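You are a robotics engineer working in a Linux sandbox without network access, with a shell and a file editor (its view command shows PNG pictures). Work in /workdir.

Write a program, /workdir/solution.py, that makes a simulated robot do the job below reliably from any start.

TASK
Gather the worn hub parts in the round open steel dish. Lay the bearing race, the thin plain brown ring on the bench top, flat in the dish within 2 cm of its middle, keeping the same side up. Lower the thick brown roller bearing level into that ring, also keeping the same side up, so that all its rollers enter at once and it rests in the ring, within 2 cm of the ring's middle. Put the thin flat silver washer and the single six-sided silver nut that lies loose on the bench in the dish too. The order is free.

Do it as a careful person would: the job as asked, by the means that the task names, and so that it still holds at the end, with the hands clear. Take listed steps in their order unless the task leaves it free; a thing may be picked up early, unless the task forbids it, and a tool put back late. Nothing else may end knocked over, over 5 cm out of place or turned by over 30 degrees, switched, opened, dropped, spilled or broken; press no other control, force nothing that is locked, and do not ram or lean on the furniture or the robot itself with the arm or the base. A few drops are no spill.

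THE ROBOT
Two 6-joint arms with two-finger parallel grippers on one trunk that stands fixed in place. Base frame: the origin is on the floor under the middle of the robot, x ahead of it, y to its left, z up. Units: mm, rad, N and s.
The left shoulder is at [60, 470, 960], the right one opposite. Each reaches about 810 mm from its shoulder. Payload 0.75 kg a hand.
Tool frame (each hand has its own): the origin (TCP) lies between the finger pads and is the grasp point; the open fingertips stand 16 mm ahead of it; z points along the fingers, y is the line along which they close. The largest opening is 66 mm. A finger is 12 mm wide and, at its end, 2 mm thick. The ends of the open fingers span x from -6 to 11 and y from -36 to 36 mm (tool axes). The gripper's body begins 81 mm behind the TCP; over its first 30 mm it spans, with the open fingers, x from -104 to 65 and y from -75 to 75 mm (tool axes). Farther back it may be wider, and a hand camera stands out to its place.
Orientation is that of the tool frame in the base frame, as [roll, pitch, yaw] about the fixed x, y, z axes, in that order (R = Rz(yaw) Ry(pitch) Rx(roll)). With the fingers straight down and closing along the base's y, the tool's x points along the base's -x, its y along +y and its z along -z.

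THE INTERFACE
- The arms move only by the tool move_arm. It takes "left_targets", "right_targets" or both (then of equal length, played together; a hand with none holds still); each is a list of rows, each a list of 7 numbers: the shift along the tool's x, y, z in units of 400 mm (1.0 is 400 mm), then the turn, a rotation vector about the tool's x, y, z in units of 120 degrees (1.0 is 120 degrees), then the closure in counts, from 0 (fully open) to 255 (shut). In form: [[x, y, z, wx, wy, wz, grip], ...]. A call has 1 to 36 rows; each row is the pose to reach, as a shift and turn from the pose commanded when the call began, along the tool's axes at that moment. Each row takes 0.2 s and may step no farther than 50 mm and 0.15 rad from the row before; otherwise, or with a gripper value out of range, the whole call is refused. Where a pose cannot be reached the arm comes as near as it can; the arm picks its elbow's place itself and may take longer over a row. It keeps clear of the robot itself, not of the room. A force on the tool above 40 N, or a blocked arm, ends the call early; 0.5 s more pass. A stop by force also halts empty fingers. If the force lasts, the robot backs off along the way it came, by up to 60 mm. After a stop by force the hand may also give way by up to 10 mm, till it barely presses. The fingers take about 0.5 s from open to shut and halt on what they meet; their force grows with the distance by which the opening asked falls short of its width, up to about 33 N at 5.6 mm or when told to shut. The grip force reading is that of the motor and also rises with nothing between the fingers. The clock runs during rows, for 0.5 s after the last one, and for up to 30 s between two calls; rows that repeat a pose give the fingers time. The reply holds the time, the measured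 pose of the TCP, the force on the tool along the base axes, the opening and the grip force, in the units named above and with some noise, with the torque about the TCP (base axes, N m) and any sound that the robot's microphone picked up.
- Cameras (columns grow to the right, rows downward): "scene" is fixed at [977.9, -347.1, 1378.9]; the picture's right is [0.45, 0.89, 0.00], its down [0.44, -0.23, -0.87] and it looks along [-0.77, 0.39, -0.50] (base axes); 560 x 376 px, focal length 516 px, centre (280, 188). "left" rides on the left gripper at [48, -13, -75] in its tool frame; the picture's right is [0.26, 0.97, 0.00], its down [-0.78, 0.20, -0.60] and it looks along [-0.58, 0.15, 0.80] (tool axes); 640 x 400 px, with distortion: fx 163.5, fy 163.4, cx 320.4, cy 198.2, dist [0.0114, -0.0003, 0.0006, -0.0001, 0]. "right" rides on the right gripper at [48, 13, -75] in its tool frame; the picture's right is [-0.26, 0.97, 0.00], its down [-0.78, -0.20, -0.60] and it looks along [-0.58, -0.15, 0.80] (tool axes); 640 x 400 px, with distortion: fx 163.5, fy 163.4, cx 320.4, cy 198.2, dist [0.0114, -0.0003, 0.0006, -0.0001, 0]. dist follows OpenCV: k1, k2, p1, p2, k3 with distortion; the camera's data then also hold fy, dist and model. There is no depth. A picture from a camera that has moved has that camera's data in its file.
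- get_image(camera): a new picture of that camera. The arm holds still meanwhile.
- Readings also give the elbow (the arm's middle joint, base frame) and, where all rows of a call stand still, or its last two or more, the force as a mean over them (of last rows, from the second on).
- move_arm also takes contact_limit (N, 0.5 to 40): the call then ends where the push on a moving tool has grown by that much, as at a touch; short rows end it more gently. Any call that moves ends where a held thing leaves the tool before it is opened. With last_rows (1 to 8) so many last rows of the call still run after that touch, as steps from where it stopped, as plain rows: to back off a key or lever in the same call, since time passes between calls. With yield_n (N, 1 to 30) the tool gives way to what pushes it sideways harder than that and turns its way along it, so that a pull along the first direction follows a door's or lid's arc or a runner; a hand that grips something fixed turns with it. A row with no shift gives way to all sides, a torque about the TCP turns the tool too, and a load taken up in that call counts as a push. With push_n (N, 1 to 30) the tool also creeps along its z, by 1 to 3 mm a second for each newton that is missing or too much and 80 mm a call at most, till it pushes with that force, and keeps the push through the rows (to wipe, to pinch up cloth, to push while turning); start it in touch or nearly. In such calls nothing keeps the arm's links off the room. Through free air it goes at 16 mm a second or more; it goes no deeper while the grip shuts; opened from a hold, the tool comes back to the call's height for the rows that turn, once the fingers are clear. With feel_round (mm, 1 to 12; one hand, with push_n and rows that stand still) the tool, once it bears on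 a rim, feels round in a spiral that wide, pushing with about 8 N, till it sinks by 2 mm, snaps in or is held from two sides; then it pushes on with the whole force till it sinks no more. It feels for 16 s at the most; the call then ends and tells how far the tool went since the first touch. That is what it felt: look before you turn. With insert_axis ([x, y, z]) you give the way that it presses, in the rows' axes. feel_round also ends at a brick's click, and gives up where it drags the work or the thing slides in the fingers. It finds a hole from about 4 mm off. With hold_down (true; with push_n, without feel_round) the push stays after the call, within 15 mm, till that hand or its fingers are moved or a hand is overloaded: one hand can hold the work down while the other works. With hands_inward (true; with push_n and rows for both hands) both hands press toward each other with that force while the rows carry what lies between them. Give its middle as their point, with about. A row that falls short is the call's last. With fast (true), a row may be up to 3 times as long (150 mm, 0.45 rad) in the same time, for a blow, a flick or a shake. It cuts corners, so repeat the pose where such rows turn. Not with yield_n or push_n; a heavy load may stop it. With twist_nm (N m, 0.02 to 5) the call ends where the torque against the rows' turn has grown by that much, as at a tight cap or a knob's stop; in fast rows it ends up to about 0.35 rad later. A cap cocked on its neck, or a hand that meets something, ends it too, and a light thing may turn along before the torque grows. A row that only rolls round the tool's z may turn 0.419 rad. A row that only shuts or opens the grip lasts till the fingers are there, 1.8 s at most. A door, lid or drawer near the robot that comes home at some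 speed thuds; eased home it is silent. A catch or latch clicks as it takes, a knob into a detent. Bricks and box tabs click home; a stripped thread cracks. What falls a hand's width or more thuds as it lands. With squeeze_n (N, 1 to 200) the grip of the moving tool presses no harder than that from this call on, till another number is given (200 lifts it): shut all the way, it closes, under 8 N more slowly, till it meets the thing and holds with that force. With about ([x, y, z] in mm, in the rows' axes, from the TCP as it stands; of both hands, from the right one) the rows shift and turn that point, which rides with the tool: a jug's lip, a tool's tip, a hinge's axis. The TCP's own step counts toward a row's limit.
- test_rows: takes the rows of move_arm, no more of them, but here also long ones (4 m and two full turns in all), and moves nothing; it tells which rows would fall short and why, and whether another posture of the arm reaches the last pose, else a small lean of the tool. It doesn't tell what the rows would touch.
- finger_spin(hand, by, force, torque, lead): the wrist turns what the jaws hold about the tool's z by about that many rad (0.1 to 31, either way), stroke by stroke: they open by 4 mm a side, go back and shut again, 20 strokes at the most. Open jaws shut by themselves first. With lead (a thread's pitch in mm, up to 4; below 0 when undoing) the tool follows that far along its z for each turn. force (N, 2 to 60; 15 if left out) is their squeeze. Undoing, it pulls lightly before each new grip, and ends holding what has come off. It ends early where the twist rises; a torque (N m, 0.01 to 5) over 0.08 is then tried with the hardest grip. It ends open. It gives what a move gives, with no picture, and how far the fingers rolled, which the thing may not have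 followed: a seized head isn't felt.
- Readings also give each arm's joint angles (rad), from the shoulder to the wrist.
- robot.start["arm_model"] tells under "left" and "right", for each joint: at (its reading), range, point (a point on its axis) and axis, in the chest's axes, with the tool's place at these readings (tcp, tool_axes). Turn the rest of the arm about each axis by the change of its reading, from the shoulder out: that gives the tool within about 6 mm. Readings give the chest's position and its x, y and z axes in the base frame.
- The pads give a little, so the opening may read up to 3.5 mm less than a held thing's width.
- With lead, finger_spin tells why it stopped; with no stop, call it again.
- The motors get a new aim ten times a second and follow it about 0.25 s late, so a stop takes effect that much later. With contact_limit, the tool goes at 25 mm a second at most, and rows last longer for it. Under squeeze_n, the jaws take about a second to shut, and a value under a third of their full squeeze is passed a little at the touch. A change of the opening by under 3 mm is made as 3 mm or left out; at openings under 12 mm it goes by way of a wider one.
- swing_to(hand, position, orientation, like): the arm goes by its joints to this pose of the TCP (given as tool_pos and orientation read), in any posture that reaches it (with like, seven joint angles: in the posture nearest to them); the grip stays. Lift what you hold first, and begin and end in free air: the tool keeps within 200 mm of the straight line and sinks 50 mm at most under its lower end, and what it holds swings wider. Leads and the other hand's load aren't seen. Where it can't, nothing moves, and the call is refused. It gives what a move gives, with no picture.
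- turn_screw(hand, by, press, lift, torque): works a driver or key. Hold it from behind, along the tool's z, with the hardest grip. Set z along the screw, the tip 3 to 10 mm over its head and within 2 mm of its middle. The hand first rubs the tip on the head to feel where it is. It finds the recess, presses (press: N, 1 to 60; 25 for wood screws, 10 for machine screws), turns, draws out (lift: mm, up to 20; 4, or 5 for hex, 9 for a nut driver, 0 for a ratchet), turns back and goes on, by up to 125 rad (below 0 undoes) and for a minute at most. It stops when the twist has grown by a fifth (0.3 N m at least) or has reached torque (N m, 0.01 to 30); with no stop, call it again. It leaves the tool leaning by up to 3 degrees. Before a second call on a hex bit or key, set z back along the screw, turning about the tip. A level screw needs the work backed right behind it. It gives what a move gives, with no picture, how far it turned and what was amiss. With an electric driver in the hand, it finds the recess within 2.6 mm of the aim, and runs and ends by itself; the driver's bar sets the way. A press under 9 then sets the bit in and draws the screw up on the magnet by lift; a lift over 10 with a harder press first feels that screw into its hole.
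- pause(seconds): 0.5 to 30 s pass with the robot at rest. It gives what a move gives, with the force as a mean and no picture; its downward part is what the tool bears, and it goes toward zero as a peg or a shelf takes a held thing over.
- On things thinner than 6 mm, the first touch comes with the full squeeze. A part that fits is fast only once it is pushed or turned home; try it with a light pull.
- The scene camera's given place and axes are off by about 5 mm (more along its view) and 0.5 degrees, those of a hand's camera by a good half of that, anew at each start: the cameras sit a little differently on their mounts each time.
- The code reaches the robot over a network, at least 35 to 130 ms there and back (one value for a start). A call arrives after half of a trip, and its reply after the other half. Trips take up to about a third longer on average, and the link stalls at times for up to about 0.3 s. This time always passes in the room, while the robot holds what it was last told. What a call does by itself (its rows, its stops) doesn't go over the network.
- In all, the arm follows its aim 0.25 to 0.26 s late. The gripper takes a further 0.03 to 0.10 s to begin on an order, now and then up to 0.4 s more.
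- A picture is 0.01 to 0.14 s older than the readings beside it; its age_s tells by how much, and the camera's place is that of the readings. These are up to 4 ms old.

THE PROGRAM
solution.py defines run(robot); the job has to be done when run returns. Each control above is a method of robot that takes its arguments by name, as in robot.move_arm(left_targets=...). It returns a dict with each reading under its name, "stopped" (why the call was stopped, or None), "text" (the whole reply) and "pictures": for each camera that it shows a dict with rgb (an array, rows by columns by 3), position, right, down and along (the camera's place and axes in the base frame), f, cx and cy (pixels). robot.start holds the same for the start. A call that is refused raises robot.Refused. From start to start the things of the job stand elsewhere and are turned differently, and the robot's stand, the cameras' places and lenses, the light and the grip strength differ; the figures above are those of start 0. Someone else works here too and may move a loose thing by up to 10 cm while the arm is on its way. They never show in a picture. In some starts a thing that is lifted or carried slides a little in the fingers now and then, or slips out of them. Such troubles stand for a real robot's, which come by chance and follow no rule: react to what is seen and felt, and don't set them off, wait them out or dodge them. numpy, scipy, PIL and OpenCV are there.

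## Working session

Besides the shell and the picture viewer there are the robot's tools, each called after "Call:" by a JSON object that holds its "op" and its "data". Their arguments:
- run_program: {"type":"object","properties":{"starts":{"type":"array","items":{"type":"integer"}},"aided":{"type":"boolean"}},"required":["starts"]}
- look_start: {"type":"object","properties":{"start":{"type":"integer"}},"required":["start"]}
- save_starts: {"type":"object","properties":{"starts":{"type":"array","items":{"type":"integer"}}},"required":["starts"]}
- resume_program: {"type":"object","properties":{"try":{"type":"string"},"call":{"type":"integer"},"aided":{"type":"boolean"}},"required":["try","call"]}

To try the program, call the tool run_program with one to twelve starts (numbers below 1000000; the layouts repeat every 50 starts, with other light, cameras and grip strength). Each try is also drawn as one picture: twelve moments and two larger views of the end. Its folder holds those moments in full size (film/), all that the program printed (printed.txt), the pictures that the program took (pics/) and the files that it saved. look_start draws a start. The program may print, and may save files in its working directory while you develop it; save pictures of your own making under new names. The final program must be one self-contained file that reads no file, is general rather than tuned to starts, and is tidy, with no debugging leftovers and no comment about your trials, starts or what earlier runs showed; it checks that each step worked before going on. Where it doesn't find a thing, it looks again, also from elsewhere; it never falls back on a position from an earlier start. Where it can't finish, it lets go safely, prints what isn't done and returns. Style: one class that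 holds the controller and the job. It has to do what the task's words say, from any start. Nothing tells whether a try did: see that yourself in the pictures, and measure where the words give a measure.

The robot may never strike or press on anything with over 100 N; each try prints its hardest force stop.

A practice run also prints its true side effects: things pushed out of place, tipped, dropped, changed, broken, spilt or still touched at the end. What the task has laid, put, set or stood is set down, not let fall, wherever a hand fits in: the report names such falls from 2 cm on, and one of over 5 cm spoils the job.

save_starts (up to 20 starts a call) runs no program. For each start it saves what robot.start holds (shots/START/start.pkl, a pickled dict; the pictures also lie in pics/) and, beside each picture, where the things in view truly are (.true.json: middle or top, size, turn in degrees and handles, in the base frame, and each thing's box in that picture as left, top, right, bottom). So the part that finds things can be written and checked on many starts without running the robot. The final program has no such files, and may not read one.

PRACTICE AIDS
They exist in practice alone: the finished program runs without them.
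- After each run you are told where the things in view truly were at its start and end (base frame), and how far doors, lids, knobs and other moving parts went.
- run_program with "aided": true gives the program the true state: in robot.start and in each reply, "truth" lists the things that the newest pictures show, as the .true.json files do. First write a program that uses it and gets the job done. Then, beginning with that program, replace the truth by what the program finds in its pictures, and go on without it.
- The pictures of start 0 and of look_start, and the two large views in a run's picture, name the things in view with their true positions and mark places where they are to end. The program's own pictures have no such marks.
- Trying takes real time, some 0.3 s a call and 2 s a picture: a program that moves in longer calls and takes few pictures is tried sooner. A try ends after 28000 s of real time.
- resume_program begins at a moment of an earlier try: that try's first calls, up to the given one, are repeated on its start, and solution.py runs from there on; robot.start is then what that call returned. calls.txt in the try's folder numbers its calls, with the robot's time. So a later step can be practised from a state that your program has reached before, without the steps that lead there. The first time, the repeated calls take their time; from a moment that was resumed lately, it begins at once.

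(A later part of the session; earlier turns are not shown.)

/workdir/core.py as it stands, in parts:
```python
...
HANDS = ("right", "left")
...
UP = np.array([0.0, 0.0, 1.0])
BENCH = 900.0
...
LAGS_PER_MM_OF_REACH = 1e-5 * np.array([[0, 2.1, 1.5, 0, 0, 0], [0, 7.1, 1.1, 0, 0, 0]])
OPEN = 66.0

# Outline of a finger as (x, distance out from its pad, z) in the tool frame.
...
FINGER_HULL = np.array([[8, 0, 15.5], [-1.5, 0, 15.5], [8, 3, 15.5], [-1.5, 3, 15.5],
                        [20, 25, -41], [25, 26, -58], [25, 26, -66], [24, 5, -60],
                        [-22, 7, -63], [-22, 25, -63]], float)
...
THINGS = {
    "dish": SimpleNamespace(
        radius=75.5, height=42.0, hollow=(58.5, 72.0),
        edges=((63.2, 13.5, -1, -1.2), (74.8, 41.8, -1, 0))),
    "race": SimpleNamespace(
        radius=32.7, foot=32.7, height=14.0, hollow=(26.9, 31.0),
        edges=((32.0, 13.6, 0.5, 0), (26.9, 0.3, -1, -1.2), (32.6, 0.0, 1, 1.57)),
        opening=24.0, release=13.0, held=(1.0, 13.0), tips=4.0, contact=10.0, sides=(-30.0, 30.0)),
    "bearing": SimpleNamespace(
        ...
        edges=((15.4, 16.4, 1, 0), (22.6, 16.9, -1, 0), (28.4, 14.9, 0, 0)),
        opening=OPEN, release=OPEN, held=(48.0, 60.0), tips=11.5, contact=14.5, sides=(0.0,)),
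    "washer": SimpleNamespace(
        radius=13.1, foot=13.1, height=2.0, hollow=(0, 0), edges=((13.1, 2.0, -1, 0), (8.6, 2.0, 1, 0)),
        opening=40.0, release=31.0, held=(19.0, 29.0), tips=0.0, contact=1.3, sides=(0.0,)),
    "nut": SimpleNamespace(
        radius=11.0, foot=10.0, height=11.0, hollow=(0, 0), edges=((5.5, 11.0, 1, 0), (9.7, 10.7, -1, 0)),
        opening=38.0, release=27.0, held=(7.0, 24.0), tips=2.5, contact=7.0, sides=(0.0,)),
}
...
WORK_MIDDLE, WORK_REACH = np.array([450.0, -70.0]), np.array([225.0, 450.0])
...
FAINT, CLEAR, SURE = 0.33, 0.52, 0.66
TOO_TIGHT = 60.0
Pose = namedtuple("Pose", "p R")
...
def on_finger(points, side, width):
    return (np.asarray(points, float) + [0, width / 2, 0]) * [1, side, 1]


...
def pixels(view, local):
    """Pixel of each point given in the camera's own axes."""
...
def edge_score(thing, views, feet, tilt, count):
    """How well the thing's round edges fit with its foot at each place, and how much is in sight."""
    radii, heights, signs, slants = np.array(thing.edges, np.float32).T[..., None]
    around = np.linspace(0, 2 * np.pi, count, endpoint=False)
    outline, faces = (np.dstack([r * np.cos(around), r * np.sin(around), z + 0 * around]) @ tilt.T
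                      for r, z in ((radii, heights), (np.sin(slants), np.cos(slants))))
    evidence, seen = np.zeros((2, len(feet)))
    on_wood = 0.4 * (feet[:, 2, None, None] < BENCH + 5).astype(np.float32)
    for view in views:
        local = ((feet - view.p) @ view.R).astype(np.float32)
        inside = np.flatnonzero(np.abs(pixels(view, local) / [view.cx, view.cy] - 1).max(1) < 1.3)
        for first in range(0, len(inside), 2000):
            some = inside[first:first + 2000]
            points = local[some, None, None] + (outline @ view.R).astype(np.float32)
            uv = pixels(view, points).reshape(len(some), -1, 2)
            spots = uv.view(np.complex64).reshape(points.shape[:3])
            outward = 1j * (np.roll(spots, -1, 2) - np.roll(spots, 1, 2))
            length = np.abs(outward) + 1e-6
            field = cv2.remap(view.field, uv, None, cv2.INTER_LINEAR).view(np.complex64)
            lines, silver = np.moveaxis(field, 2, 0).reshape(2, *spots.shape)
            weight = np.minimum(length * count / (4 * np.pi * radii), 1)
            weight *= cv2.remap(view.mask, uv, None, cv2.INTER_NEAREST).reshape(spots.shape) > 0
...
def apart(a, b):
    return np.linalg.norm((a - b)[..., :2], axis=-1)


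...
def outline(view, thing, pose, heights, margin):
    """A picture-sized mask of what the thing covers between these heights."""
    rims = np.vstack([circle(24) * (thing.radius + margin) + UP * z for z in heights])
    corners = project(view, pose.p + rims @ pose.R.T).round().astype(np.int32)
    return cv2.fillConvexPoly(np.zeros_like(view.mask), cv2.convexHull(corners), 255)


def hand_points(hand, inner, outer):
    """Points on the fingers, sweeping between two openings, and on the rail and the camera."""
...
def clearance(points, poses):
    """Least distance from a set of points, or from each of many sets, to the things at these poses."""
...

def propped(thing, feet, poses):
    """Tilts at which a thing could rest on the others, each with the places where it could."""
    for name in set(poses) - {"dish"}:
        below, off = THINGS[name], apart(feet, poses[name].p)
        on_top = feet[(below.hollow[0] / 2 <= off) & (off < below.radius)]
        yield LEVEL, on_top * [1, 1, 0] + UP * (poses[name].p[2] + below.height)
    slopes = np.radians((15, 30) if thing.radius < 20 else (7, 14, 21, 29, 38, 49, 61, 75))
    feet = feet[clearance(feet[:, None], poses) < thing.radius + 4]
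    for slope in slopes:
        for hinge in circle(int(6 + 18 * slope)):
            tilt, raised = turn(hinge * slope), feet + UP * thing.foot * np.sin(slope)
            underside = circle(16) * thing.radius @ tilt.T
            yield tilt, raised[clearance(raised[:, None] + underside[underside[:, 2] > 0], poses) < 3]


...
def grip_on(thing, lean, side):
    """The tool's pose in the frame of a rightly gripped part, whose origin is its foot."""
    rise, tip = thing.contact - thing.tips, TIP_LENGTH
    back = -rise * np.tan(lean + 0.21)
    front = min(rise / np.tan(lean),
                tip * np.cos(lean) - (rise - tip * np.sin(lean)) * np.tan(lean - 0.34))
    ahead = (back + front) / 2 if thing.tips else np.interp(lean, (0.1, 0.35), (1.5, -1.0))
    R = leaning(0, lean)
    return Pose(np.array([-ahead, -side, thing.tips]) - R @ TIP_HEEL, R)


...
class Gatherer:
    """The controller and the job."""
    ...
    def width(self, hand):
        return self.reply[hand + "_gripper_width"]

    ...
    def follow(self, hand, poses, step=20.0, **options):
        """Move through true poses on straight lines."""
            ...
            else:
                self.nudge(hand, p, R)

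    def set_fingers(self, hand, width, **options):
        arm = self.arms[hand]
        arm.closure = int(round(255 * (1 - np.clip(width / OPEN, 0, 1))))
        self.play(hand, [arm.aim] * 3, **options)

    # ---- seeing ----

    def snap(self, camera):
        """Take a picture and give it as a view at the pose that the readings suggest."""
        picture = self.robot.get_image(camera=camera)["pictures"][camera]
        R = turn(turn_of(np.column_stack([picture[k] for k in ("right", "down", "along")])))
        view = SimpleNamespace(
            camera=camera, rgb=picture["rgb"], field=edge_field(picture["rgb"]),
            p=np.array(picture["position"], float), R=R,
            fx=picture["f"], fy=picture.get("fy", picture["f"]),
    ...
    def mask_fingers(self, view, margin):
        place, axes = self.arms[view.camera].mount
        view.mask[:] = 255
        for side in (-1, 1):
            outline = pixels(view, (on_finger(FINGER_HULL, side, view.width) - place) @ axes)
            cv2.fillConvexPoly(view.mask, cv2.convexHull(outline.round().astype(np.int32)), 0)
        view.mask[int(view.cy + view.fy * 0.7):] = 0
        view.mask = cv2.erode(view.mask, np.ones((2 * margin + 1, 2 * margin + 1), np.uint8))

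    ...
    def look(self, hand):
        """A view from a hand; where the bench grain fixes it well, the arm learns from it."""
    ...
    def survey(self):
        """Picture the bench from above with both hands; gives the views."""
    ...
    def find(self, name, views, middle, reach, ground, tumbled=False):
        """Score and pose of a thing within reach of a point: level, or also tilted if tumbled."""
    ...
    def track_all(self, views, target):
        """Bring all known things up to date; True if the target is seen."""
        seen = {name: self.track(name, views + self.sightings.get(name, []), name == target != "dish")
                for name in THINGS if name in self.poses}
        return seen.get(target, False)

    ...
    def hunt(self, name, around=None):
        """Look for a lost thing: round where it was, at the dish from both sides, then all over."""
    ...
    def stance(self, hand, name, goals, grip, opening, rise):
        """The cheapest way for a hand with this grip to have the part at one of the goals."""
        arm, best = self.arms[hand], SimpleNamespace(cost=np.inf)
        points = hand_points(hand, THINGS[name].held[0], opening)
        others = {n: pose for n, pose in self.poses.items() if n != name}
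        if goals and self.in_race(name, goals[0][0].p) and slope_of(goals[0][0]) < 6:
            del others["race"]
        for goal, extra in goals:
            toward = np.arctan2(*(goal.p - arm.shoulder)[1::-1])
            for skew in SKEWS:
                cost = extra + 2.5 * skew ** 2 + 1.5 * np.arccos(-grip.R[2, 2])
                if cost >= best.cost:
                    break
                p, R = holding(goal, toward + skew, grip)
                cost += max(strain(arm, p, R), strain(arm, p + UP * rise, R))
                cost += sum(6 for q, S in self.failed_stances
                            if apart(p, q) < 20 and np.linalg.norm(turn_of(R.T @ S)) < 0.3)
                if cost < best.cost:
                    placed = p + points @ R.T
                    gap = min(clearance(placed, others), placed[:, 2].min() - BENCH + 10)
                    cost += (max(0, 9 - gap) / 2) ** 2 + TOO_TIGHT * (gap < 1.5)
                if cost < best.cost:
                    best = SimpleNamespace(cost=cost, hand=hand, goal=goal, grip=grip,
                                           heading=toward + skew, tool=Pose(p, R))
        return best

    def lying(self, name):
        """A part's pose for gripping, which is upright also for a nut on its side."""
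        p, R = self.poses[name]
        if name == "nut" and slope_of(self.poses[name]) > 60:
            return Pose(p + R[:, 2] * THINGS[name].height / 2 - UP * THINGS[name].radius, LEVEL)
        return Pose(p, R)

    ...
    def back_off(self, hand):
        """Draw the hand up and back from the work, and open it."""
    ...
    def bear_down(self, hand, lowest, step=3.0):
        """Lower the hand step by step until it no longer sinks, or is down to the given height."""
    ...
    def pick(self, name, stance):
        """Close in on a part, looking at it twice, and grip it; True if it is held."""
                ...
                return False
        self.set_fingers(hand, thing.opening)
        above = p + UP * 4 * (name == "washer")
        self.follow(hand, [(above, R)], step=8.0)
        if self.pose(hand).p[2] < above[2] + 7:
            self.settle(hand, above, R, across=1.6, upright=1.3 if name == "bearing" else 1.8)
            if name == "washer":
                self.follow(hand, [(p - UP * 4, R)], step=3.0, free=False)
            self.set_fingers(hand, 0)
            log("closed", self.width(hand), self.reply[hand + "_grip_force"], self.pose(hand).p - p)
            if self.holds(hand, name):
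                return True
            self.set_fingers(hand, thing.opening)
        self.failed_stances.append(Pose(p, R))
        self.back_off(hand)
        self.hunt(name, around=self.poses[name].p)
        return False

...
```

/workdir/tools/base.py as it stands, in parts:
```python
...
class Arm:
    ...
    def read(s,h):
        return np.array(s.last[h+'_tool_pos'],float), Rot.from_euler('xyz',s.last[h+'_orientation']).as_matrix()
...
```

```bash
cd /workdir && cp core.py tools/core_v7.py && python3 - <<'E'
s=open('core.py').read()
s=s.replace('''        opening=24.0, release=13.0, held=(1.0, 13.0), tips=4.0, contact=10.0, sides=(-30.0, 30.0)),''','''        opening=24.0, release=13.0, held=(1.0, 13.0), squeeze=FULL_SQUEEZE,
        tips=4.0, contact=10.0, sides=(-30.0, 30.0)),''')
s=s.replace('''        opening=OPEN, release=OPEN, held=(48.0, 60.0), tips=11.5, contact=14.5, sides=(0.0,)),''','''        opening=OPEN, release=OPEN, held=(48.0, 60.0), squeeze=FULL_SQUEEZE,
        tips=11.5, contact=14.5, sides=(0.0,)),''')
s=s.replace('''        opening=40.0, release=31.0, held=(19.0, 29.0), tips=0.0, contact=1.3, sides=(0.0,)),''','''        opening=40.0, release=31.0, held=(19.0, 29.0), squeeze=7.0,
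        tips=0.0, contact=1.3, sides=(0.0,)),''')
s=s.replace('''        opening=38.0, release=27.0, held=(7.0, 24.0), tips=2.5, contact=7.0, sides=(0.0,)),''','''        opening=38.0, release=27.0, held=(7.0, 24.0), squeeze=FULL_SQUEEZE,
        tips=2.5, contact=7.0, sides=(0.0,)),''')
s=s.replace('OPEN = 66.0\n','OPEN, FULL_SQUEEZE = 66.0, 200.0\n')
s=s.replace('''            self.set_fingers(hand, 0)
''','''            self.set_fingers(hand, 0, squeeze_n=thing.squeeze)
''')
open('core.py','w').write(s)
E
cat > exp_washer.py <<'E'

EXP_N = 14
def gather(self):
    rng = np.random.default_rng(int(abs(self.robot.start['left_tool_pos'][0]) * 10))
    views = self.survey()
    for name in THINGS:
        score, pose = self.find(name, views, WORK_MIDDLE, WORK_REACH, BENCH)
        if score > CLEAR: self.poses[name] = pose
    name = 'washer'; thing = THINGS[name]; CUR[0] = name
    for k in range(EXP_N):
        if name not in self.poses: break
        lean = np.radians([20, 13, 27, 6, 20, 33, 13][k % 7]); off = rng.uniform(-2.5, 2.5)
        g = grip_on(thing, lean, 0.0); g = Pose(g.p + [off, 0, 0], g.R)
        hands = sorted(HANDS, key=lambda h: h != self.active)
        st = min((self.stance(h, name, [(self.lying(name), 0 if h == hands[0] else 6)], g, thing.opening, 30) for h in hands), key=lambda s: s.cost)
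        if st.cost > 30: continue
        was = self.poses[name].p.copy(); self.failed_stances = []
        ok = self.pick(name, st); hand = st.hand
        if not ok:
            print('EXP', k, 'lean %.0f off %.1f' % (np.degrees(lean), off), 'FAIL moved', name in self.poses and apart(self.poses[name].p, was)); continue
        w0 = self.width(hand); p, R = self.pose(hand)
        self.follow(hand, [(p + UP * 25, R)], step=12.0); w1 = self.width(hand)
        self.follow(hand, [(p - UP * 2.5, R)], step=6.0, free=False); self.bear_down(hand, p[2] - 6); w2 = self.width(hand)
        print('EXP', k, 'lean %.0f off %.1f' % (np.degrees(lean), off), 'widths', w0, w1, w2, 'force', self.reply[hand + '_grip_force'])
        self.set_fingers(hand, thing.opening); self.back_off(hand)
        if not self.track_all([self.look(hand)], name): self.hunt(name, around=was)
Gatherer.gather = gather
E
cat core.py devlog.py exp_washer.py > solution.py; grep -n "FULL" devlog.py
```

```text
73:FULL = dict(dish='parts dish', race='worn bearing race', bearing='used outer wheel bearing', washer='flat washer', nut='large hex nut')
76:    r = _hunt(self, name, around); t = self.robot.truth.get(FULL[name], {})
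```

Call:
{"op": "run_program", "data": {"starts": [167], "aided": true}}

```text
start 167: the program ran to its end; ended at 428 s after 231 calls; force stops 0; side effects: none; picture: runs/032_start167/film.png
truly, at the start (base frame, mm): worn bearing race middle [479.0, 102.0, 907.0], turned 159.0 degrees; dish top [517.0, -39.0, 914.0], turned 169.0 degrees; used outer wheel bearing middle [463.0, -250.0, 908.0], turned -116.0 degrees; flat washer middle [312.0, 70.0, 901.0], turned -29.0 degrees; parts dish middle [517.0, -39.0, 921.0], turned 169.0 degrees; large hex nut middle [370.0, -100.0, 905.0], turned -90.0 degrees; hand ratchet middle [550.0, 318.0, 910.0], turned -90.0 degrees
truly, at the end (base frame, mm): worn bearing race middle [479.0, 102.0, 907.0], turned 159.0 degrees; dish top [517.0, -39.0, 914.0], turned 169.0 degrees; used outer wheel bearing middle [463.0, -250.0, 908.0], turned -116.0 degrees; flat washer middle [331.0, 52.0, 901.0], turned -32.0 degrees; parts dish middle [517.0, -39.0, 921.0], turned 169.0 degrees; large hex nut middle [370.0, -100.0, 905.0], turned -90.0 degrees; grease brush middle [398.0, 463.0, 904.0], turned -89.0 degrees; hand ratchet drive square middle [550.0, 410.0, 921.0], turned to -0.0 degrees (shut 0.0, open 360.0); hand ratchet middle [550.0, 318.0, 910.0], turned -90.0 degrees; red shop rag middle [430.0, 629.0, 903.0], its own corners [[311.0, 744.0, 901.0], [316.0, 517.0, 901.0], [549.0, 518.0, 901.0], [550.0, 744.0, 901.0]], 97% lying open; short socket middle [610.0, -495.0, 917.0], turned -139.0 degrees; short socket middle [618.0, -474.0, 918.0], turned -35.0 degrees; short socket middle [604.0, -516.0, 917.0], turned -107.0 degrees; short socket middle [625.0, -450.0, 918.0],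 turned -109.0 degrees; short socket middle [599.0, -536.0, 917.0], turned -131.0 degrees; short socket middle [633.0, -424.0, 918.0], turned -105.0 degrees
truly, parts that move: universal joint head turns from -28 (shut) to 28 (open) degrees: 13 at the start, 13 to 13 on the way, 13 at the end; hand ratchet reverse lever turns from -30 (shut) to 30 (open) degrees: -30 at the start, -30 to -30 on the way, -30 at the end; hand ratchet drive square turns from 0 (shut) to 360 (open) degrees: -0 at the start, -0 to -0 on the way, -0 at the end; cordless ratchet trigger slides from 0 (shut) to 4 (open) mm: -0 at the start, -0 to -0 on the way, -0 at the end; cordless ratchet reverse lever turns from -30 (shut) to 30 (open) degrees: -30 at the start, -30 to -30 on the way, -30 at the end; cordless ratchet drive square turns from 0 (shut) to 360 (open) degrees: 0 at the start, 0 to 0 on the way, 0 at the end
Not in place: washer, nut, race, bearing
```

```bash
cd /workdir && grep -E "EXP|closed|SOUND|STOP|HUNT" runs/032_start167/out.txt | sed 's/  */ /g'
```

```text
 closed 25.20 6.00 [ 4.7 -1.6 0.4]
EXP 0 lean 20 off 0.5 widths 25.2 24.8 24.8 force 4.6
 closed 24.80 7.20 [ 1.1 -0.7 0.6]
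EXP 1 lean 13 off -0.2 widths 24.8 24.8 24.8 force 7.2
 closed 24.80 7.90 [1.5 1.2 0.5]
EXP 2 lean 27 off 2.4 widths 24.8 24.4 24.4 force 8.4
 closed 30.00 4.20 [0.8 0.5 0.9]
 HUNT washer [321.4 74.2 900. ] 0 TRUE [323.0, 72.0, 901.0] 0 [900.0, 902.0]
EXP 3 lean 6 off 2.3 FAIL moved 0.17302160819284756
 closed 34.00 4.90 [-0.7 -0.9 1.2]
 HUNT washer [321.4 74.2 900. ] 0 TRUE [323.0, 72.0, 901.0] 0 [900.0, 902.0]
EXP 4 lean 20 off -2.3 FAIL moved 0.08953322938751959
 closed 24.80 8.20 [ 0.7 -1.7 1.2]
EXP 5 lean 33 off -1.1 widths 24.8 24.8 24.8 force 8.3
 closed 24.80 5.00 [1.9 0.5 0.8]
EXP 6 lean 13 off 1.2 widths 24.8 24.8 24.8 force 4.4
 closed 28.00 2.30 [3.1 1. 0.9]
EXP 7 lean 20 off 0.1 widths 28.0 24.8 24.8 force 8.3
 closed 27.20 4.60 [ 1. -0.1 1. ]
EXP 8 lean 13 off 0.3 widths 27.2 14.8 0.0 force 0.0
 closed 24.80 8.10 [ 2.1 -0.6 1.3]
EXP 9 lean 27 off -0.3 widths 24.8 24.8 24.8 force 8.4
 closed 36.00 3.80 [-0.6 -1.5 1. ]
 HUNT washer [326.5 57.8 900. ] 0 TRUE [328.0, 55.0, 901.0] 0 [900.0, 902.0]
EXP 10 lean 6 off 2.4 FAIL moved 0.07652163081503321
 closed 28.40 4.30 [0.8 0.9 1.2]
EXP 11 lean 20 off 1.5 widths 28.4 15.2 0.0 force 26.0
 closed 24.80 8.80 [-0. -1.6 1.4]
EXP 12 lean 33 off -1.0 widths 24.8 24.4 24.8 force 8.0
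 closed 27.20 4.10 [4.3 2.8 0.9]
EXP 13 lean 13 off 1.7 widths 27.2 12.4 0.0 force 25.9
```

```bash
cd /workdir && python3 - <<'E'
s=open('core.py').read()
s=s.replace('squeeze=7.0','squeeze=11.0')
s=s.replace('''            self.set_fingers(hand, 0, squeeze_n=thing.squeeze)
''','''            self.shut(hand, thing.squeeze)
''')
s=s.replace('''    # ---- seeing ----
''','''    def shut(self, hand, squeeze):
        """Close the fingers with this force and wait until they stand."""
        for _ in range(5):
            width = self.width(hand)
            self.set_fingers(hand, 0, squeeze_n=squeeze)
            if self.width(hand) > width - 1:
                return

    # ---- seeing ----
''')
open('core.py','w').write(s)
E
sed -i 's/^EXP_N = 14/EXP_N = 21/' exp_washer.py; cat core.py devlog.py exp_washer.py > solution.py
```

```text
(no output)
```

Call:
{"op": "run_program", "data": {"starts": [167,160,104], "aided": true}}

```text
start 167: the program ran to its end; ended at 601 s after 355 calls; force stops 0; side effects: none; picture: runs/033_start167/film.png
truly, at the start (base frame, mm): worn bearing race middle [479.0, 102.0, 907.0], turned 159.0 degrees; dish top [517.0, -39.0, 914.0], turned 169.0 degrees; used outer wheel bearing middle [463.0, -250.0, 908.0], turned -116.0 degrees; flat washer middle [312.0, 70.0, 901.0], turned -29.0 degrees; parts dish middle [517.0, -39.0, 921.0], turned 169.0 degrees; large hex nut middle [370.0, -100.0, 905.0], turned -90.0 degrees; hand ratchet middle [550.0, 318.0, 910.0], turned -90.0 degrees
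truly, at the end (base frame, mm): worn bearing race middle [479.0, 102.0, 907.0], turned 159.0 degrees; dish top [517.0, -39.0, 914.0], turned 169.0 degrees; used outer wheel bearing middle [463.0, -250.0, 908.0], turned -116.0 degrees; flat washer middle [364.0, 28.0, 901.0], turned -41.0 degrees; parts dish middle [517.0, -39.0, 921.0], turned 169.0 degrees; large hex nut middle [370.0, -100.0, 905.0], turned -90.0 degrees; grease brush middle [398.0, 463.0, 904.0], turned -89.0 degrees; hand ratchet drive square middle [550.0, 410.0, 921.0], turned to -0.0 degrees (shut 0.0, open 360.0); hand ratchet middle [550.0, 318.0, 910.0], turned -90.0 degrees; red shop rag middle [430.0, 629.0, 903.0], its own corners [[311.0, 744.0, 901.0], [316.0, 517.0, 901.0], [549.0, 518.0, 901.0], [550.0, 744.0, 901.0]], 97% lying open; short socket middle [610.0, -495.0, 917.0], turned -139.0 degrees; short socket middle [618.0, -474.0, 918.0], turned -35.0 degrees; short socket middle [604.0, -516.0, 917.0], turned -107.0 degrees; short socket middle [625.0, -450.0, 918.0], turned -109.0 degrees; short socket middle [599.0, -536.0, 917.0], turned -131.0 degrees; short socket middle [633.0, -424.0, 918.0], turned -105.0 degrees
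truly, parts that move: universal joint head turns from -28 (shut) to 28 (open) degrees: 13 at the start, 13 to 13 on the way, 13 at the end; hand ratchet drive square turns from 0 (shut) to 360 (open) degrees: -0 at the start, -0 to -0 on the way, -0 at the end; cordless ratchet trigger slides from 0 (shut) to 4 (open) mm: -0 at the start, -0 to -0 on the way, -0 at the end; hand ratchet reverse lever turns from -30 (shut) to 30 (open) degrees: -30 at the start, -30 to -30 on the way, -30 at the end; cordless ratchet reverse lever turns from -30 (shut) to 30 (open) degrees: -30 at the start, -30 to -30 on the way, -30 at the end; cordless ratchet drive square turns from 0 (shut) to 360 (open) degrees: 0 at the start, 0 to 0 on the way, 0 at the end
Not in place: washer, nut, race, bearing

start 160: the program ran to its end; ended at 628 s after 358 calls; force stops 0; side effects: none; picture: runs/033_start160/film.png
truly, at the start (base frame, mm): worn bearing race middle [450.0, 60.0, 907.0], turned -90.0 degrees; dish top [503.0, -70.0, 914.0], turned 90.0 degrees; used outer wheel bearing middle [457.0, -217.0, 908.0], turned 118.0 degrees; flat washer middle [332.0, -26.0, 901.0], turned -38.0 degrees; parts dish middle [503.0, -70.0, 921.0], turned 90.0 degrees; large hex nut middle [370.0, -150.0, 905.0], turned -90.0 degrees; grease brush middle [398.0, 413.0, 904.0], turned -89.0 degrees; red shop rag middle [430.0, 579.0, 903.0], its own corners [[311.0, 694.0, 901.0], [316.0, 467.0, 901.0], [549.0, 468.0, 901.0], [550.0, 694.0, 901.0]], 97% lying open; hand ratchet drive square middle [550.0, 360.0, 921.0], turned to -0.0 degrees (shut 0.0, open 360.0); hub dust cap middle [610.0, 580.0, 920.0], turned -90.0 degrees; hand ratchet middle [550.0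, 268.0, 910.0], turned -90.0 degrees; cordless ratchet drive square middle [680.0, 400.0, 931.0], turned to 0.0 degrees (shut 0.0, open 360.0)
truly, at the end (base frame, mm): worn bearing race middle [450.0, 60.0, 907.0], turned -90.0 degrees; dish top [503.0, -70.0, 914.0], turned 90.0 degrees; used outer wheel bearing middle [457.0, -217.0, 908.0], turned 118.0 degrees; flat washer middle [329.0, -84.0, 901.0], turned -80.0 degrees; parts dish middle [503.0, -70.0, 921.0], turned 90.0 degrees; large hex nut middle [370.0, -150.0, 905.0], turned -90.0 degrees; grease brush middle [398.0, 413.0, 904.0], turned -89.0 degrees; red shop rag middle [430.0, 579.0, 903.0], its own corners [[311.0, 694.0, 901.0], [316.0, 467.0, 901.0], [549.0, 468.0, 901.0], [550.0, 694.0, 901.0]], 97% lying open; hand ratchet drive square middle [550.0, 360.0, 921.0], turned to -0.0 degrees (shut 0.0, open 360.0); hand ratchet reverse lever middle [546.0, 331.0, 919.0], turned to -30.0 degrees (shut -30.0, open 30.0); hand ratchet middle [550.0, 268.0, 910.0], turned -90.0 degrees; short socket middle [625.0, -500.0, 918.0], turned -109.0 degrees; short socket middle [633.0, -474.0, 918.0], turned -105.0 degrees; short socket middle [618.0, -524.0, 918.0], turned -35.0 degrees; short socket middle [641.0, -446.0, 918.0], turned -103.0 degrees; hub dust cap middle [610.0, 580.0, 920.0], turned -90.0 degrees
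truly, parts that move: hand ratchet drive square turns from 0 (shut) to 360 (open) degrees: -0 at the start, -0 to -0 on the way, -0 at the end; cordless ratchet drive square turns from 0 (shut) to 360 (open) degrees: 0 at the start, 0 to 0 on the way, 0 at the end; hand ratchet reverse lever turns from -30 (shut) to 30 (open) degrees: -30 at the start, -30 to -30 on the way, -30 at the end; cordless ratchet trigger slides from 0 (shut) to 4 (open) mm: -0 at the start, -0 to -0 on the way, -0 at the end; cordless ratchet reverse lever turns from -30 (shut) to 30 (open) degrees: -30 at the start, -30 to -30 on the way, -30 at the end
Not in place: washer, nut, race, bearing

start 104: the program ran to its end; ended at 616 s after 353 calls; force stops 0; side effects: none; picture: runs/033_start104/film.png
truly, at the start (base frame, mm): worn bearing race middle [500.0, 160.0, 907.0], turned -90.0 degrees; dish top [583.0, 12.0, 914.0], turned 116.0 degrees; used outer wheel bearing middle [532.0, -249.0, 908.0], turned -83.0 degrees; flat washer middle [386.0, 111.0, 901.0], turned -29.0 degrees; parts dish middle [583.0, 12.0, 921.0], turned 116.0 degrees; large hex nut middle [420.0, -50.0, 905.0], turned -90.0 degrees
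truly, at the end (base frame, mm): worn bearing race middle [500.0, 160.0, 907.0], turned -90.0 degrees; dish top [583.0, 12.0, 914.0], turned 116.0 degrees; used outer wheel bearing middle [532.0, -249.0, 908.0], turned -83.0 degrees; flat washer middle [438.0, 124.0, 901.0], turned -5.0 degrees; parts dish middle [583.0, 12.0, 921.0], turned 116.0 degrees; large hex nut middle [420.0, -50.0, 905.0], turned -90.0 degrees; hand ratchet middle [600.0, 368.0, 910.0], turned -90.0 degrees; short socket middle [649.0, -486.0, 917.0], turned -131.0 degrees; short socket middle [654.0, -466.0, 917.0], turned -107.0 degrees; short socket middle [643.0, -506.0, 917.0], turned -111.0 degrees; short socket middle [660.0, -445.0, 917.0], turned -139.0 degrees; short socket middle [668.0, -424.0, 918.0], turned -35.0 degrees; short socket middle [675.0, -400.0, 918.0], turned -109.0 degrees; short socket middle [683.0, -374.0, 918.0], turned -105.0 degrees; short socket middle [691.0, -346.0, 918.0], turned -103.0 degrees; deep socket middle [719.0, -392.0, 935.0], turned -85.0 degrees
truly, parts that move: universal joint head turns from -28 (shut) to 28 (open) degrees: 13 at the start, 13 to 13 on the way, 13 at the end; cordless ratchet trigger slides from 0 (shut) to 4 (open) mm: -0 at the start, -0 to -0 on the way, -0 at the end; hand ratchet reverse lever turns from -30 (shut) to 30 (open) degrees: -30 at the start, -30 to -30 on the way, -30 at the end; hand ratchet drive square turns from 0 (shut) to 360 (open) degrees: -0 at the start, -0 to -0 on the way, -0 at the end
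Not in place: washer, nut, race, bearing
```

```bash
cd /workdir && for d in runs/033_*; do echo $d; grep -E "EXP|closed|SOUND|STOP|HUNT" $d/out.txt | sed 's/  */ /g' | paste -sd' ' | sed 's/ closed/\n/g' | cut -c1-150; done
```

```text
runs/033_start104

 0.00 3.40 [4.5 1.4 1.1]  HUNT washer [375.4 119.5 900. ] 0 TRUE [376.0, 121.0, 901.0] 0 [900.0, 902.0] EXP 0 lean 20 off 1.4 FAIL moved 13.9118177861
 0.00 9.10 [ 1.6 -0.3 1. ]  HUNT washer [373.9 135.7 900. ] 0 TRUE [375.0, 137.0, 901.0] 0 [900.0, 902.0] EXP 1 lean 13 off 2.0 FAIL moved 16.25050909
 24.50 8.70 [ 2.1 -0.1 1.1] EXP 2 lean 27 off 1.2 widths 24.5 24.5 24.5 force 8.7 
 24.50 8.60 [ 1.6 -0.8 0.9] EXP 3 lean 6 off -0.3 widths 24.5 24.5 24.5 force 8.3 
 24.50 8.50 [ 1.2 -2. 1.1] EXP 4 lean 20 off 0.1 widths 24.5 24.5 24.5 force 8.6 
 24.50 9.50 [ 2.6 -0.5 1.5] EXP 5 lean 33 off 0.6 widths 24.5 24.5 24.5 force 9.1 
 24.50 9.00 [3.8 1.1 1.1] EXP 6 lean 13 off 0.0 widths 24.5 24.5 24.5 force 8.8 
 24.50 8.30 [ 2.5 -0.3 1.3] EXP 7 lean 20 off -2.2 widths 24.5 24.5 24.5 force 9.1 
 24.50 8.70 [3.5 0.2 1.1] EXP 8 lean 13 off 1.6 widths 24.5 24.5 24.5 force 9.1 
 24.50 8.70 [ 2.4 -0.3 1.2] EXP 9 lean 27 off -1.5 widths 24.5 24.5 24.5 force 8.8 
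 24.50 8.50 [4.1 3.5 0.9] EXP 10 lean 6 off -0.3 widths 24.5 24.5 24.5 force 8.4 
 24.50 8.50 [3.6 1.6 0.9] EXP 11 lean 20 off 1.4 widths 24.5 24.5 24.5 force 8.9 
 24.50 8.30 [ 0.1 -1.2 1.5] EXP 12 lean 33 off 0.5 widths 24.5 24.5 24.5 force 9.1 
 24.50 8.80 [3.6 2.8 1. ] EXP 13 lean 13 off -0.6 widths 24.5 24.5 24.5 force 8.7 
 24.50 8.40 [ 2.8 -0.3 1.5] EXP 14 lean 20 off 1.0 widths 24.5 24.5 24.5 force 8.4 
 24.50 9.20 [3.1 2.1 1. ] EXP 15 lean 13 off -1.6 widths 24.5 24.5 24.5 force 8.7 
 24.50 9.10 [ 0.8 -1.2 1. ] EXP 16 lean 27 off 0.6 widths 24.5 24.5 24.5 force 8.5 
 24.50 9.00 [2.8 0.5 0.9] EXP 17 lean 6 off -0.6 widths 24.5 24.5 24.5 force 8.8 
 24.50 8.60 [ 2.3 -0.1 1.1] EXP 18 lean 20 off 0.5 widths 24.5 24.5 24.5 force 8.6 
 0.00 2.70 [2.9 2.3 1.3]  HUNT washer [434.1 124.3 900. ] 0 TRUE [435.0, 125.0, 901.0] 0 [900.0, 902.0] EXP 19 lean 33 off 2.0 FAIL moved 11.136941398
 24.80 8.80 [ 2.1 -0.2 1.1] EXP 20 lean 13 off 0.4 widths 24.8 24.8 24.8 force 8.8
runs/033_start160

 24.50 9.00 [2. 2.1 1.9] EXP 0 lean 20 off -1.8 widths 24.5 24.5 24.5 force 9.2 
 24.50 10.50 [ 4.8 -1.7 1.9] EXP 1 lean 13 off 0.2 widths 24.5 24.5 24.5 force 10.2 
 24.50 10.60 [2.6 0.6 1.7] EXP 2 lean 27 off 0.6 widths 24.5 24.5 24.5 force 10.7 
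 24.50 10.60 [-0.2 1.5 1.8] EXP 3 lean 6 off -0.4 widths 24.5 24.5 24.5 force 10.7 
 24.50 10.70 [2.2 0.7 1.6] EXP 4 lean 20 off -1.7 widths 24.5 24.5 24.5 force 10.8 
 0.00 1.60 [-3.2 3.1 1.9]  HUNT washer [346.5 -19.7 900. ] 0 TRUE [345.0, -23.0, 901.0] 0 [900.0, 902.0] EXP 5 lean 33 off 2.0 FAIL moved 9.4911227395
 24.50 9.40 [3.3 0.3 1.9] EXP 6 lean 13 off 1.1 widths 24.5 24.5 24.5 force 9.4 
 0.00 4.10 [7. 0.5 1.7]  HUNT washer [349.1 -30.1 900. ] 0 TRUE [348.0, -33.0, 901.0] 0 [900.0, 902.0] EXP 7 lean 20 off 1.2 FAIL moved 13.00557273461
 24.50 10.20 [0.3 0.1 1.8] EXP 8 lean 13 off -0.4 widths 24.5 24.5 24.5 force 9.8 
 0.00 3.00 [2.2 0.7 1.9]  HUNT washer [338.4 -50.4 900. ] 0 TRUE [337.0, -53.0, 901.0] 0 [900.0, 902.0] EXP 9 lean 27 off 2.1 FAIL moved 25.0598837673
 24.70 9.30 [2.9 0.5 1.7] EXP 10 lean 6 off -1.0 widths 24.7 24.7 24.7 force 9.2 
 24.50 10.50 [1.2 0.9 1.4] EXP 11 lean 20 off -1.9 widths 24.5 24.9 24.5 force 11.0 
 24.50 9.70 [-0.4 2.3 1.8] EXP 12 lean 33 off -0.9 widths 24.5 24.5 24.5 force 10.0 
 0.00 22.10 [0.7 0.2 1.8]  HUNT washer [318.6 -84.2 900. ] 0 TRUE [318.0, -87.0, 901.0] 0 [900.0, 902.0] EXP 13 lean 13 off 2.4 FAIL moved 49.38510836
 0.00 4.40 [-0.3 2.4 1.6]  HUNT washer [308.6 -97.5 900. ] 0 TRUE [308.0, -100.0, 901.0] 0 [900.0, 902.0] EXP 14 lean 20 off -1.7 FAIL moved 16.634059
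 24.50 11.00 [2.1 0.4 1.7] EXP 15 lean 13 off -1.3 widths 24.5 24.5 24.5 force 10.1 
 24.50 9.90 [2. 1. 1.7] EXP 16 lean 27 off -1.6 widths 24.5 24.5 24.5 force 10.0 
 24.50 10.60 [1.4 0.9 1.9] EXP 17 lean 6 off 0.9 widths 24.5 24.5 24.5 force 10.4 
 24.50 10.00 [3.3 1.7 1.8] EXP 18 lean 20 off -1.6 widths 24.5 24.5 24.5 force 9.6 
 24.50 9.50 [ 1.2 -0. 1.9] EXP 19 lean 33 off -0.3 widths 24.5 24.5 24.5 force 10.3 
 24.50 10.40 [ 2.4 -0.9 1.7] EXP 20 lean 13 off 0.1 widths 24.5 24.5 24.5 force 10.9
runs/033_start167

 24.80 8.60 [0.4 1.8 0.4] EXP 0 lean 20 off 0.5 widths 24.8 24.8 24.4 force 9.9 
 24.80 9.20 [-0.6 0.7 0.7] EXP 1 lean 13 off -0.2 widths 24.8 24.8 24.8 force 9.7 
 24.80 9.60 [3. 0.7 0.3] EXP 2 lean 27 off 2.4 widths 24.8 24.8 24.8 force 9.6 
 24.80 8.90 [0.8 0.5 0.8] EXP 3 lean 6 off 2.3 widths 24.8 24.8 24.8 force 9.4 
 24.40 9.00 [3.1 0.1 1.1] EXP 4 lean 20 off -2.3 widths 24.4 24.4 24.4 force 9.1 
 24.40 9.60 [ 0.5 -1.2 1.2] EXP 5 lean 33 off -1.1 widths 24.4 24.4 24.4 force 9.2 
 24.80 9.20 [ 1.9 -0. 0.9] EXP 6 lean 13 off 1.2 widths 24.8 24.8 24.8 force 9.1 
 24.80 10.00 [ 2.3 -1.2 1.5] EXP 7 lean 20 off 0.1 widths 24.8 24.8 24.8 force 9.8 
 24.80 9.80 [ 0.2 -1.3 0.6] EXP 8 lean 13 off 0.3 widths 24.8 24.8 24.8 force 9.5 
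 24.80 9.30 [ 3.5 -0.3 1. ] EXP 9 lean 27 off -0.3 widths 24.8 24.8 24.8 force 9.0 
 24.80 8.90 [3.1 0.8 1. ] EXP 10 lean 6 off 2.4 widths 24.8 24.8 24.8 force 9.1 
 24.80 9.70 [2.6 1. 1. ] EXP 11 lean 20 off 1.5 widths 24.8 24.8 24.4 force 9.4 
 24.80 8.80 [ 1.7 -0.5 1.5] EXP 12 lean 33 off -1.0 widths 24.8 24.8 24.8 force 9.1 
 24.40 8.60 [-0.3 -1.1 1. ] EXP 13 lean 13 off 1.7 widths 24.4 24.4 24.4 force 9.1 
 24.80 8.70 [-0.6 -2.1 1. ] EXP 14 lean 20 off -1.8 widths 24.8 24.8 24.4 force 9.9 
 24.80 9.60 [-1.3 -1.2 1.1] EXP 15 lean 13 off 1.3 widths 24.8 24.8 24.8 force 9.7 
 24.80 9.00 [ 2. -0.9 1.2] EXP 16 lean 27 off 1.8 widths 24.8 24.8 24.8 force 9.0 
 24.40 10.20 [-0.6 -1. 0.8] EXP 17 lean 6 off 1.0 widths 24.4 24.4 24.4 force 9.5 
 24.80 9.10 [1.9 0.7 1.3] EXP 18 lean 20 off 2.4 widths 24.8 24.8 24.8 force 8.9 
 24.40 9.70 [-0.7 -1.7 1.3] EXP 19 lean 33 off -1.7 widths 24.4 24.4 24.4 force 10.1 
 24.40 9.70 [ 2.2 -0.1 1. ] EXP 20 lean 13 off -2.4 widths 24.4 24.4 24.4 force 8.6
```

```bash
cd /workdir && sed -i 's/np.interp(lean, (0.1, 0.35), (1.5, -1.0))/np.interp(lean, (0.1, 0.35), (2.2, -0.3))/' core.py && python3 - <<'E'
import glob,re,collections
W=collections.defaultdict(list)
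for f in sorted(glob.glob('runs/01[5-9]_start*/out.txt')+glob.glob('runs/02*_start*/out.txt')+glob.glob('runs/03[01]_start*/out.txt')):
    cur=None; inj=False
    for l in open(f):
        m=re.search(r'===== (\w+)',l)
        if m: cur=m.group(1)
        if 'INJECT' in l: inj=True
        if 'closed' in l and cur!='washer':
            W[cur].append((float(l.split()[1]), f.split('/')[1], inj))
for k,v in W.items():
    import numpy as np
    w=np.array([a for a,_,_ in v]); print(k,len(v),np.percentile(w,[5,25,50,75,95]).round(1), 'odd:',[(a,b,c) for a,b,c in v if abs(a-np.median(w))>3])
E
```

```text
nut 69 [17.9 18.  18.2 20.2 20.5] odd: []
race 84 [4.8 5.8 6.2 6.5 7. ] odd: [(0.0, '025_start152', True), (0.0, '029_start152', False), (0.0, '031_start163', True)]
bearing 86 [55.  55.2 55.4 55.7 55.9] odd: [(64.1, '016_start4', False), (0.0, '031_start163', True)]
```

```bash
cd /workdir && python3 - <<'E'
s=open('core.py').read()
def rep(a,b):
    global s
    assert s.count(a)==1,(s.count(a),a)
    s=s.replace(a,b)
rep('''                if cost < best.cost:
                    placed = p + points @ R.T
                    gap = min(clearance(placed, others), placed[:, 2].min() - BENCH + 10)
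                    cost += (max(0, 9 - gap) / 2) ** 2 + TOO_TIGHT * (gap < 1.5)
                if cost < best.cost:
''','''                if cost < best.cost:
                    cost += crowding(p + points @ R.T, others)
                if cost < best.cost:
''')
rep('''def propped(thing, feet, poses):''','''def crowding(points, poses):
    """The cost of having the hand's points there: high near other things, infinite in the bench."""
    height = points[:, 2].min() - BENCH
    gap = min(clearance(points, poses), height + 10)
    return (max(0, 9 - gap) / 2) ** 2 + TOO_TIGHT * (gap < 1.5) if height > -2 else np.inf


def propped(thing, feet, poses):''')
rep('''            outline = pixels(view, (on_finger(FINGER_HULL, side, view.width) - place) @ axes)
            cv2.fillConvexPoly(view.mask, cv2.convexHull(outline.round().astype(np.int32)), 0)
''','''            corners = pixels(view, (on_finger(FINGER_HULL, side, view.width) - place) @ axes)
            cv2.fillConvexPoly(view.mask, cv2.convexHull(corners.round().astype(np.int32)), 0)
''')
rep('''    outline, faces = (np.dstack([r * np.cos(around), r * np.sin(around), z + 0 * around]) @ tilt.T
                      for r, z in ((radii, heights), (np.sin(slants), np.cos(slants))))''','''    rims, faces = (np.dstack([r * np.cos(around), r * np.sin(around), z + 0 * around]) @ tilt.T
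                   for r, z in ((radii, heights), (np.sin(slants), np.cos(slants))))''')
rep('''(outline @ view.R).astype(np.float32)''','''(rims @ view.R).astype(np.float32)''')
open('core.py','w').write(s)
E
awk 'length>100 && !/^ *log\(/{print FILENAME":"FNR": "length}' core.py | wc -l; awk 'length>104 && !/^ *log\(/{print FNR": "$0}' core.py; python3 - <<'E'
import sys; sys.path.insert(0,'/workdir')
import core as c, numpy as np
for n in c.ORDER:
    t=c.THINGS[n]
    out=[]
    for lean in c.LEANS:
        g=c.grip_on(t,lean,t.sides[0]); pts=g.p+c.hand_points('right',t.held[0],t.opening)@g.R.T
        out.append(round(pts[:,2].min(),1))
    print(n,out)
E
python3 -m pyflakes core.py 2>&1 | head
```

```text
27
54:         radius=11.0, foot=10.0, height=11.0, hollow=(0, 0), edges=((5.5, 11.0, 1, 0), (9.7, 10.7, -1, 0)),
306:             bent -= (bent * weight).sum((1, 2), keepdims=True) / (weight.sum((1, 2), keepdims=True) + 1e-6)
802:             feet = feet[map_coordinates(self.clutter, (feet[:, :2] - MAP_CORNER).T, order=0, cval=1) == 0]
903:         self.travel(hand, Pose(np.r_[point[:2] - 110 * R[:2, 2] - 25 * way / np.linalg.norm(way), 1040], R))
915:             hands = sorted(HANDS, key=lambda h: h != self.active) if both_hands else [self.nearer_hand(point)]
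1064:             if not (seen and self.undisturbed(before) and strain(self.arms[hand], p, R) < stance.cost + 4):
washer [np.float64(0.0), np.float64(0.0), np.float64(0.0), np.float64(0.0), np.float64(0.0), np.float64(0.0), np.float64(0.0), np.float64(0.0), np.float64(0.0)]
nut [np.float64(2.5), np.float64(2.5), np.float64(2.5), np.float64(2.5), np.float64(2.5), np.float64(2.5), np.float64(2.5), np.float64(2.5), np.float64(2.5)]
race [np.float64(4.0), np.float64(4.0), np.float64(4.0), np.float64(4.0), np.float64(4.0), np.float64(4.0), np.float64(4.0), np.float64(4.0), np.float64(4.0)]
bearing [np.float64(11.5), np.float64(11.5), np.float64(11.5), np.float64(11.5), np.float64(11.5), np.float64(11.5), np.float64(11.5), np.float64(11.5), np.float64(11.5)]
python3.13: No module named pyflakes
```

```bash
cd /workdir && awk 'length>100 && !/^ *log\(/{print FNR": "$0}' core.py
```

```text
50:         radius=13.1, foot=13.1, height=2.0, hollow=(0, 0), edges=((13.1, 2.0, -1, 0), (8.6, 2.0, 1, 0)),
54:         radius=11.0, foot=10.0, height=11.0, hollow=(0, 0), edges=((5.5, 11.0, 1, 0), (9.7, 10.7, -1, 0)),
148:         red, green, blue = cv2.split(cv2.remap(view.rgb, project(view, grid), None, cv2.INTER_LINEAR))
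272:     tones = np.dstack([(red + green + blue) / 3, 1.5 * (blue - red), 0.9 * (red + blue - 2 * green)])
282:     """How well the thing's round edges fit with its foot at each place, and how much is in sight."""
306:             bent -= (bent * weight).sum((1, 2), keepdims=True) / (weight.sum((1, 2), keepdims=True) + 1e-6)
318:             scores = edge_score(thing, views, feet, tilt, 16 if thing.radius < 20 else 24)[0] - penalty
368:     body += [(x, -SIDE[hand] * y, z) for x, z in ((42, -80), (49, -75), (56, -69), (61, -75), (65, -82))
374:     """Least distance from a set of points, or from each of many sets, to the things at these poses."""
404:             yield tilt, raised[clearance(raised[:, None] + underside[underside[:, 2] > 0], poses) < 3]
408:     """Free places for a part and their costs: the race near the middle, small parts out of its way."""
459:     for axis, pivot, step in zip(arm.axes, arm.pivots, turn(arm.axes * (angles - arm.zero)[:, None])):
464:     return p, R @ arm.tool_axes, np.vstack([np.cross(axes, p - np.array(pivots)).T, np.array(axes).T])
541:             tcp=np.array(model["tcp"]) + chest, tool_axes=turn(turn_of(np.array(model["tool_axes"]).T)),
802:             feet = feet[map_coordinates(self.clutter, (feet[:, :2] - MAP_CORNER).T, order=0, cval=1) == 0]
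854:         seen = {name: self.track(name, views + self.sightings.get(name, []), name == target != "dish")
896:         return min(HANDS, key=lambda h: apart(point, self.arms[h].shoulder) - 120 * (h == self.active))
903:         self.travel(hand, Pose(np.r_[point[:2] - 110 * R[:2, 2] - 25 * way / np.linalg.norm(way), 1040], R))
915:             hands = sorted(HANDS, key=lambda h: h != self.active) if both_hands else [self.nearer_hand(point)]
1051:                    and self.poses[name].R[:, 2] @ pose.R[:, 2] > (0.99 if slope_of(pose) < 6 else 0.95)
1064:             if not (seen and self.undisturbed(before) and strain(self.arms[hand], p, R) < stance.cost + 4):
1088:         """Lift the held part and bring it over its goal, making sure of its height before the rim."""
1094:         between = Pose(np.r_[(p + share * (over - p))[:2], top], R @ turn(share * turn_of(R.T @ end_R)))
1112:                 seen = self.track_all([view], "dish") or self.track("dish", [view, self.scene_view()])
1119:                 self.settle(hand, p + UP * (15 if name == "bearing" else 8), R, across=1.6, upright=3.5)
1137:                 self.poses[name] = Pose(np.r_[stance.goal.p[:2], min(stance.goal.p[2], FLOOR)], LEVEL)
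1143:                 again = self.stance(hand, name, self.spare_goals(name), stance.grip, thing.release, 40)
```

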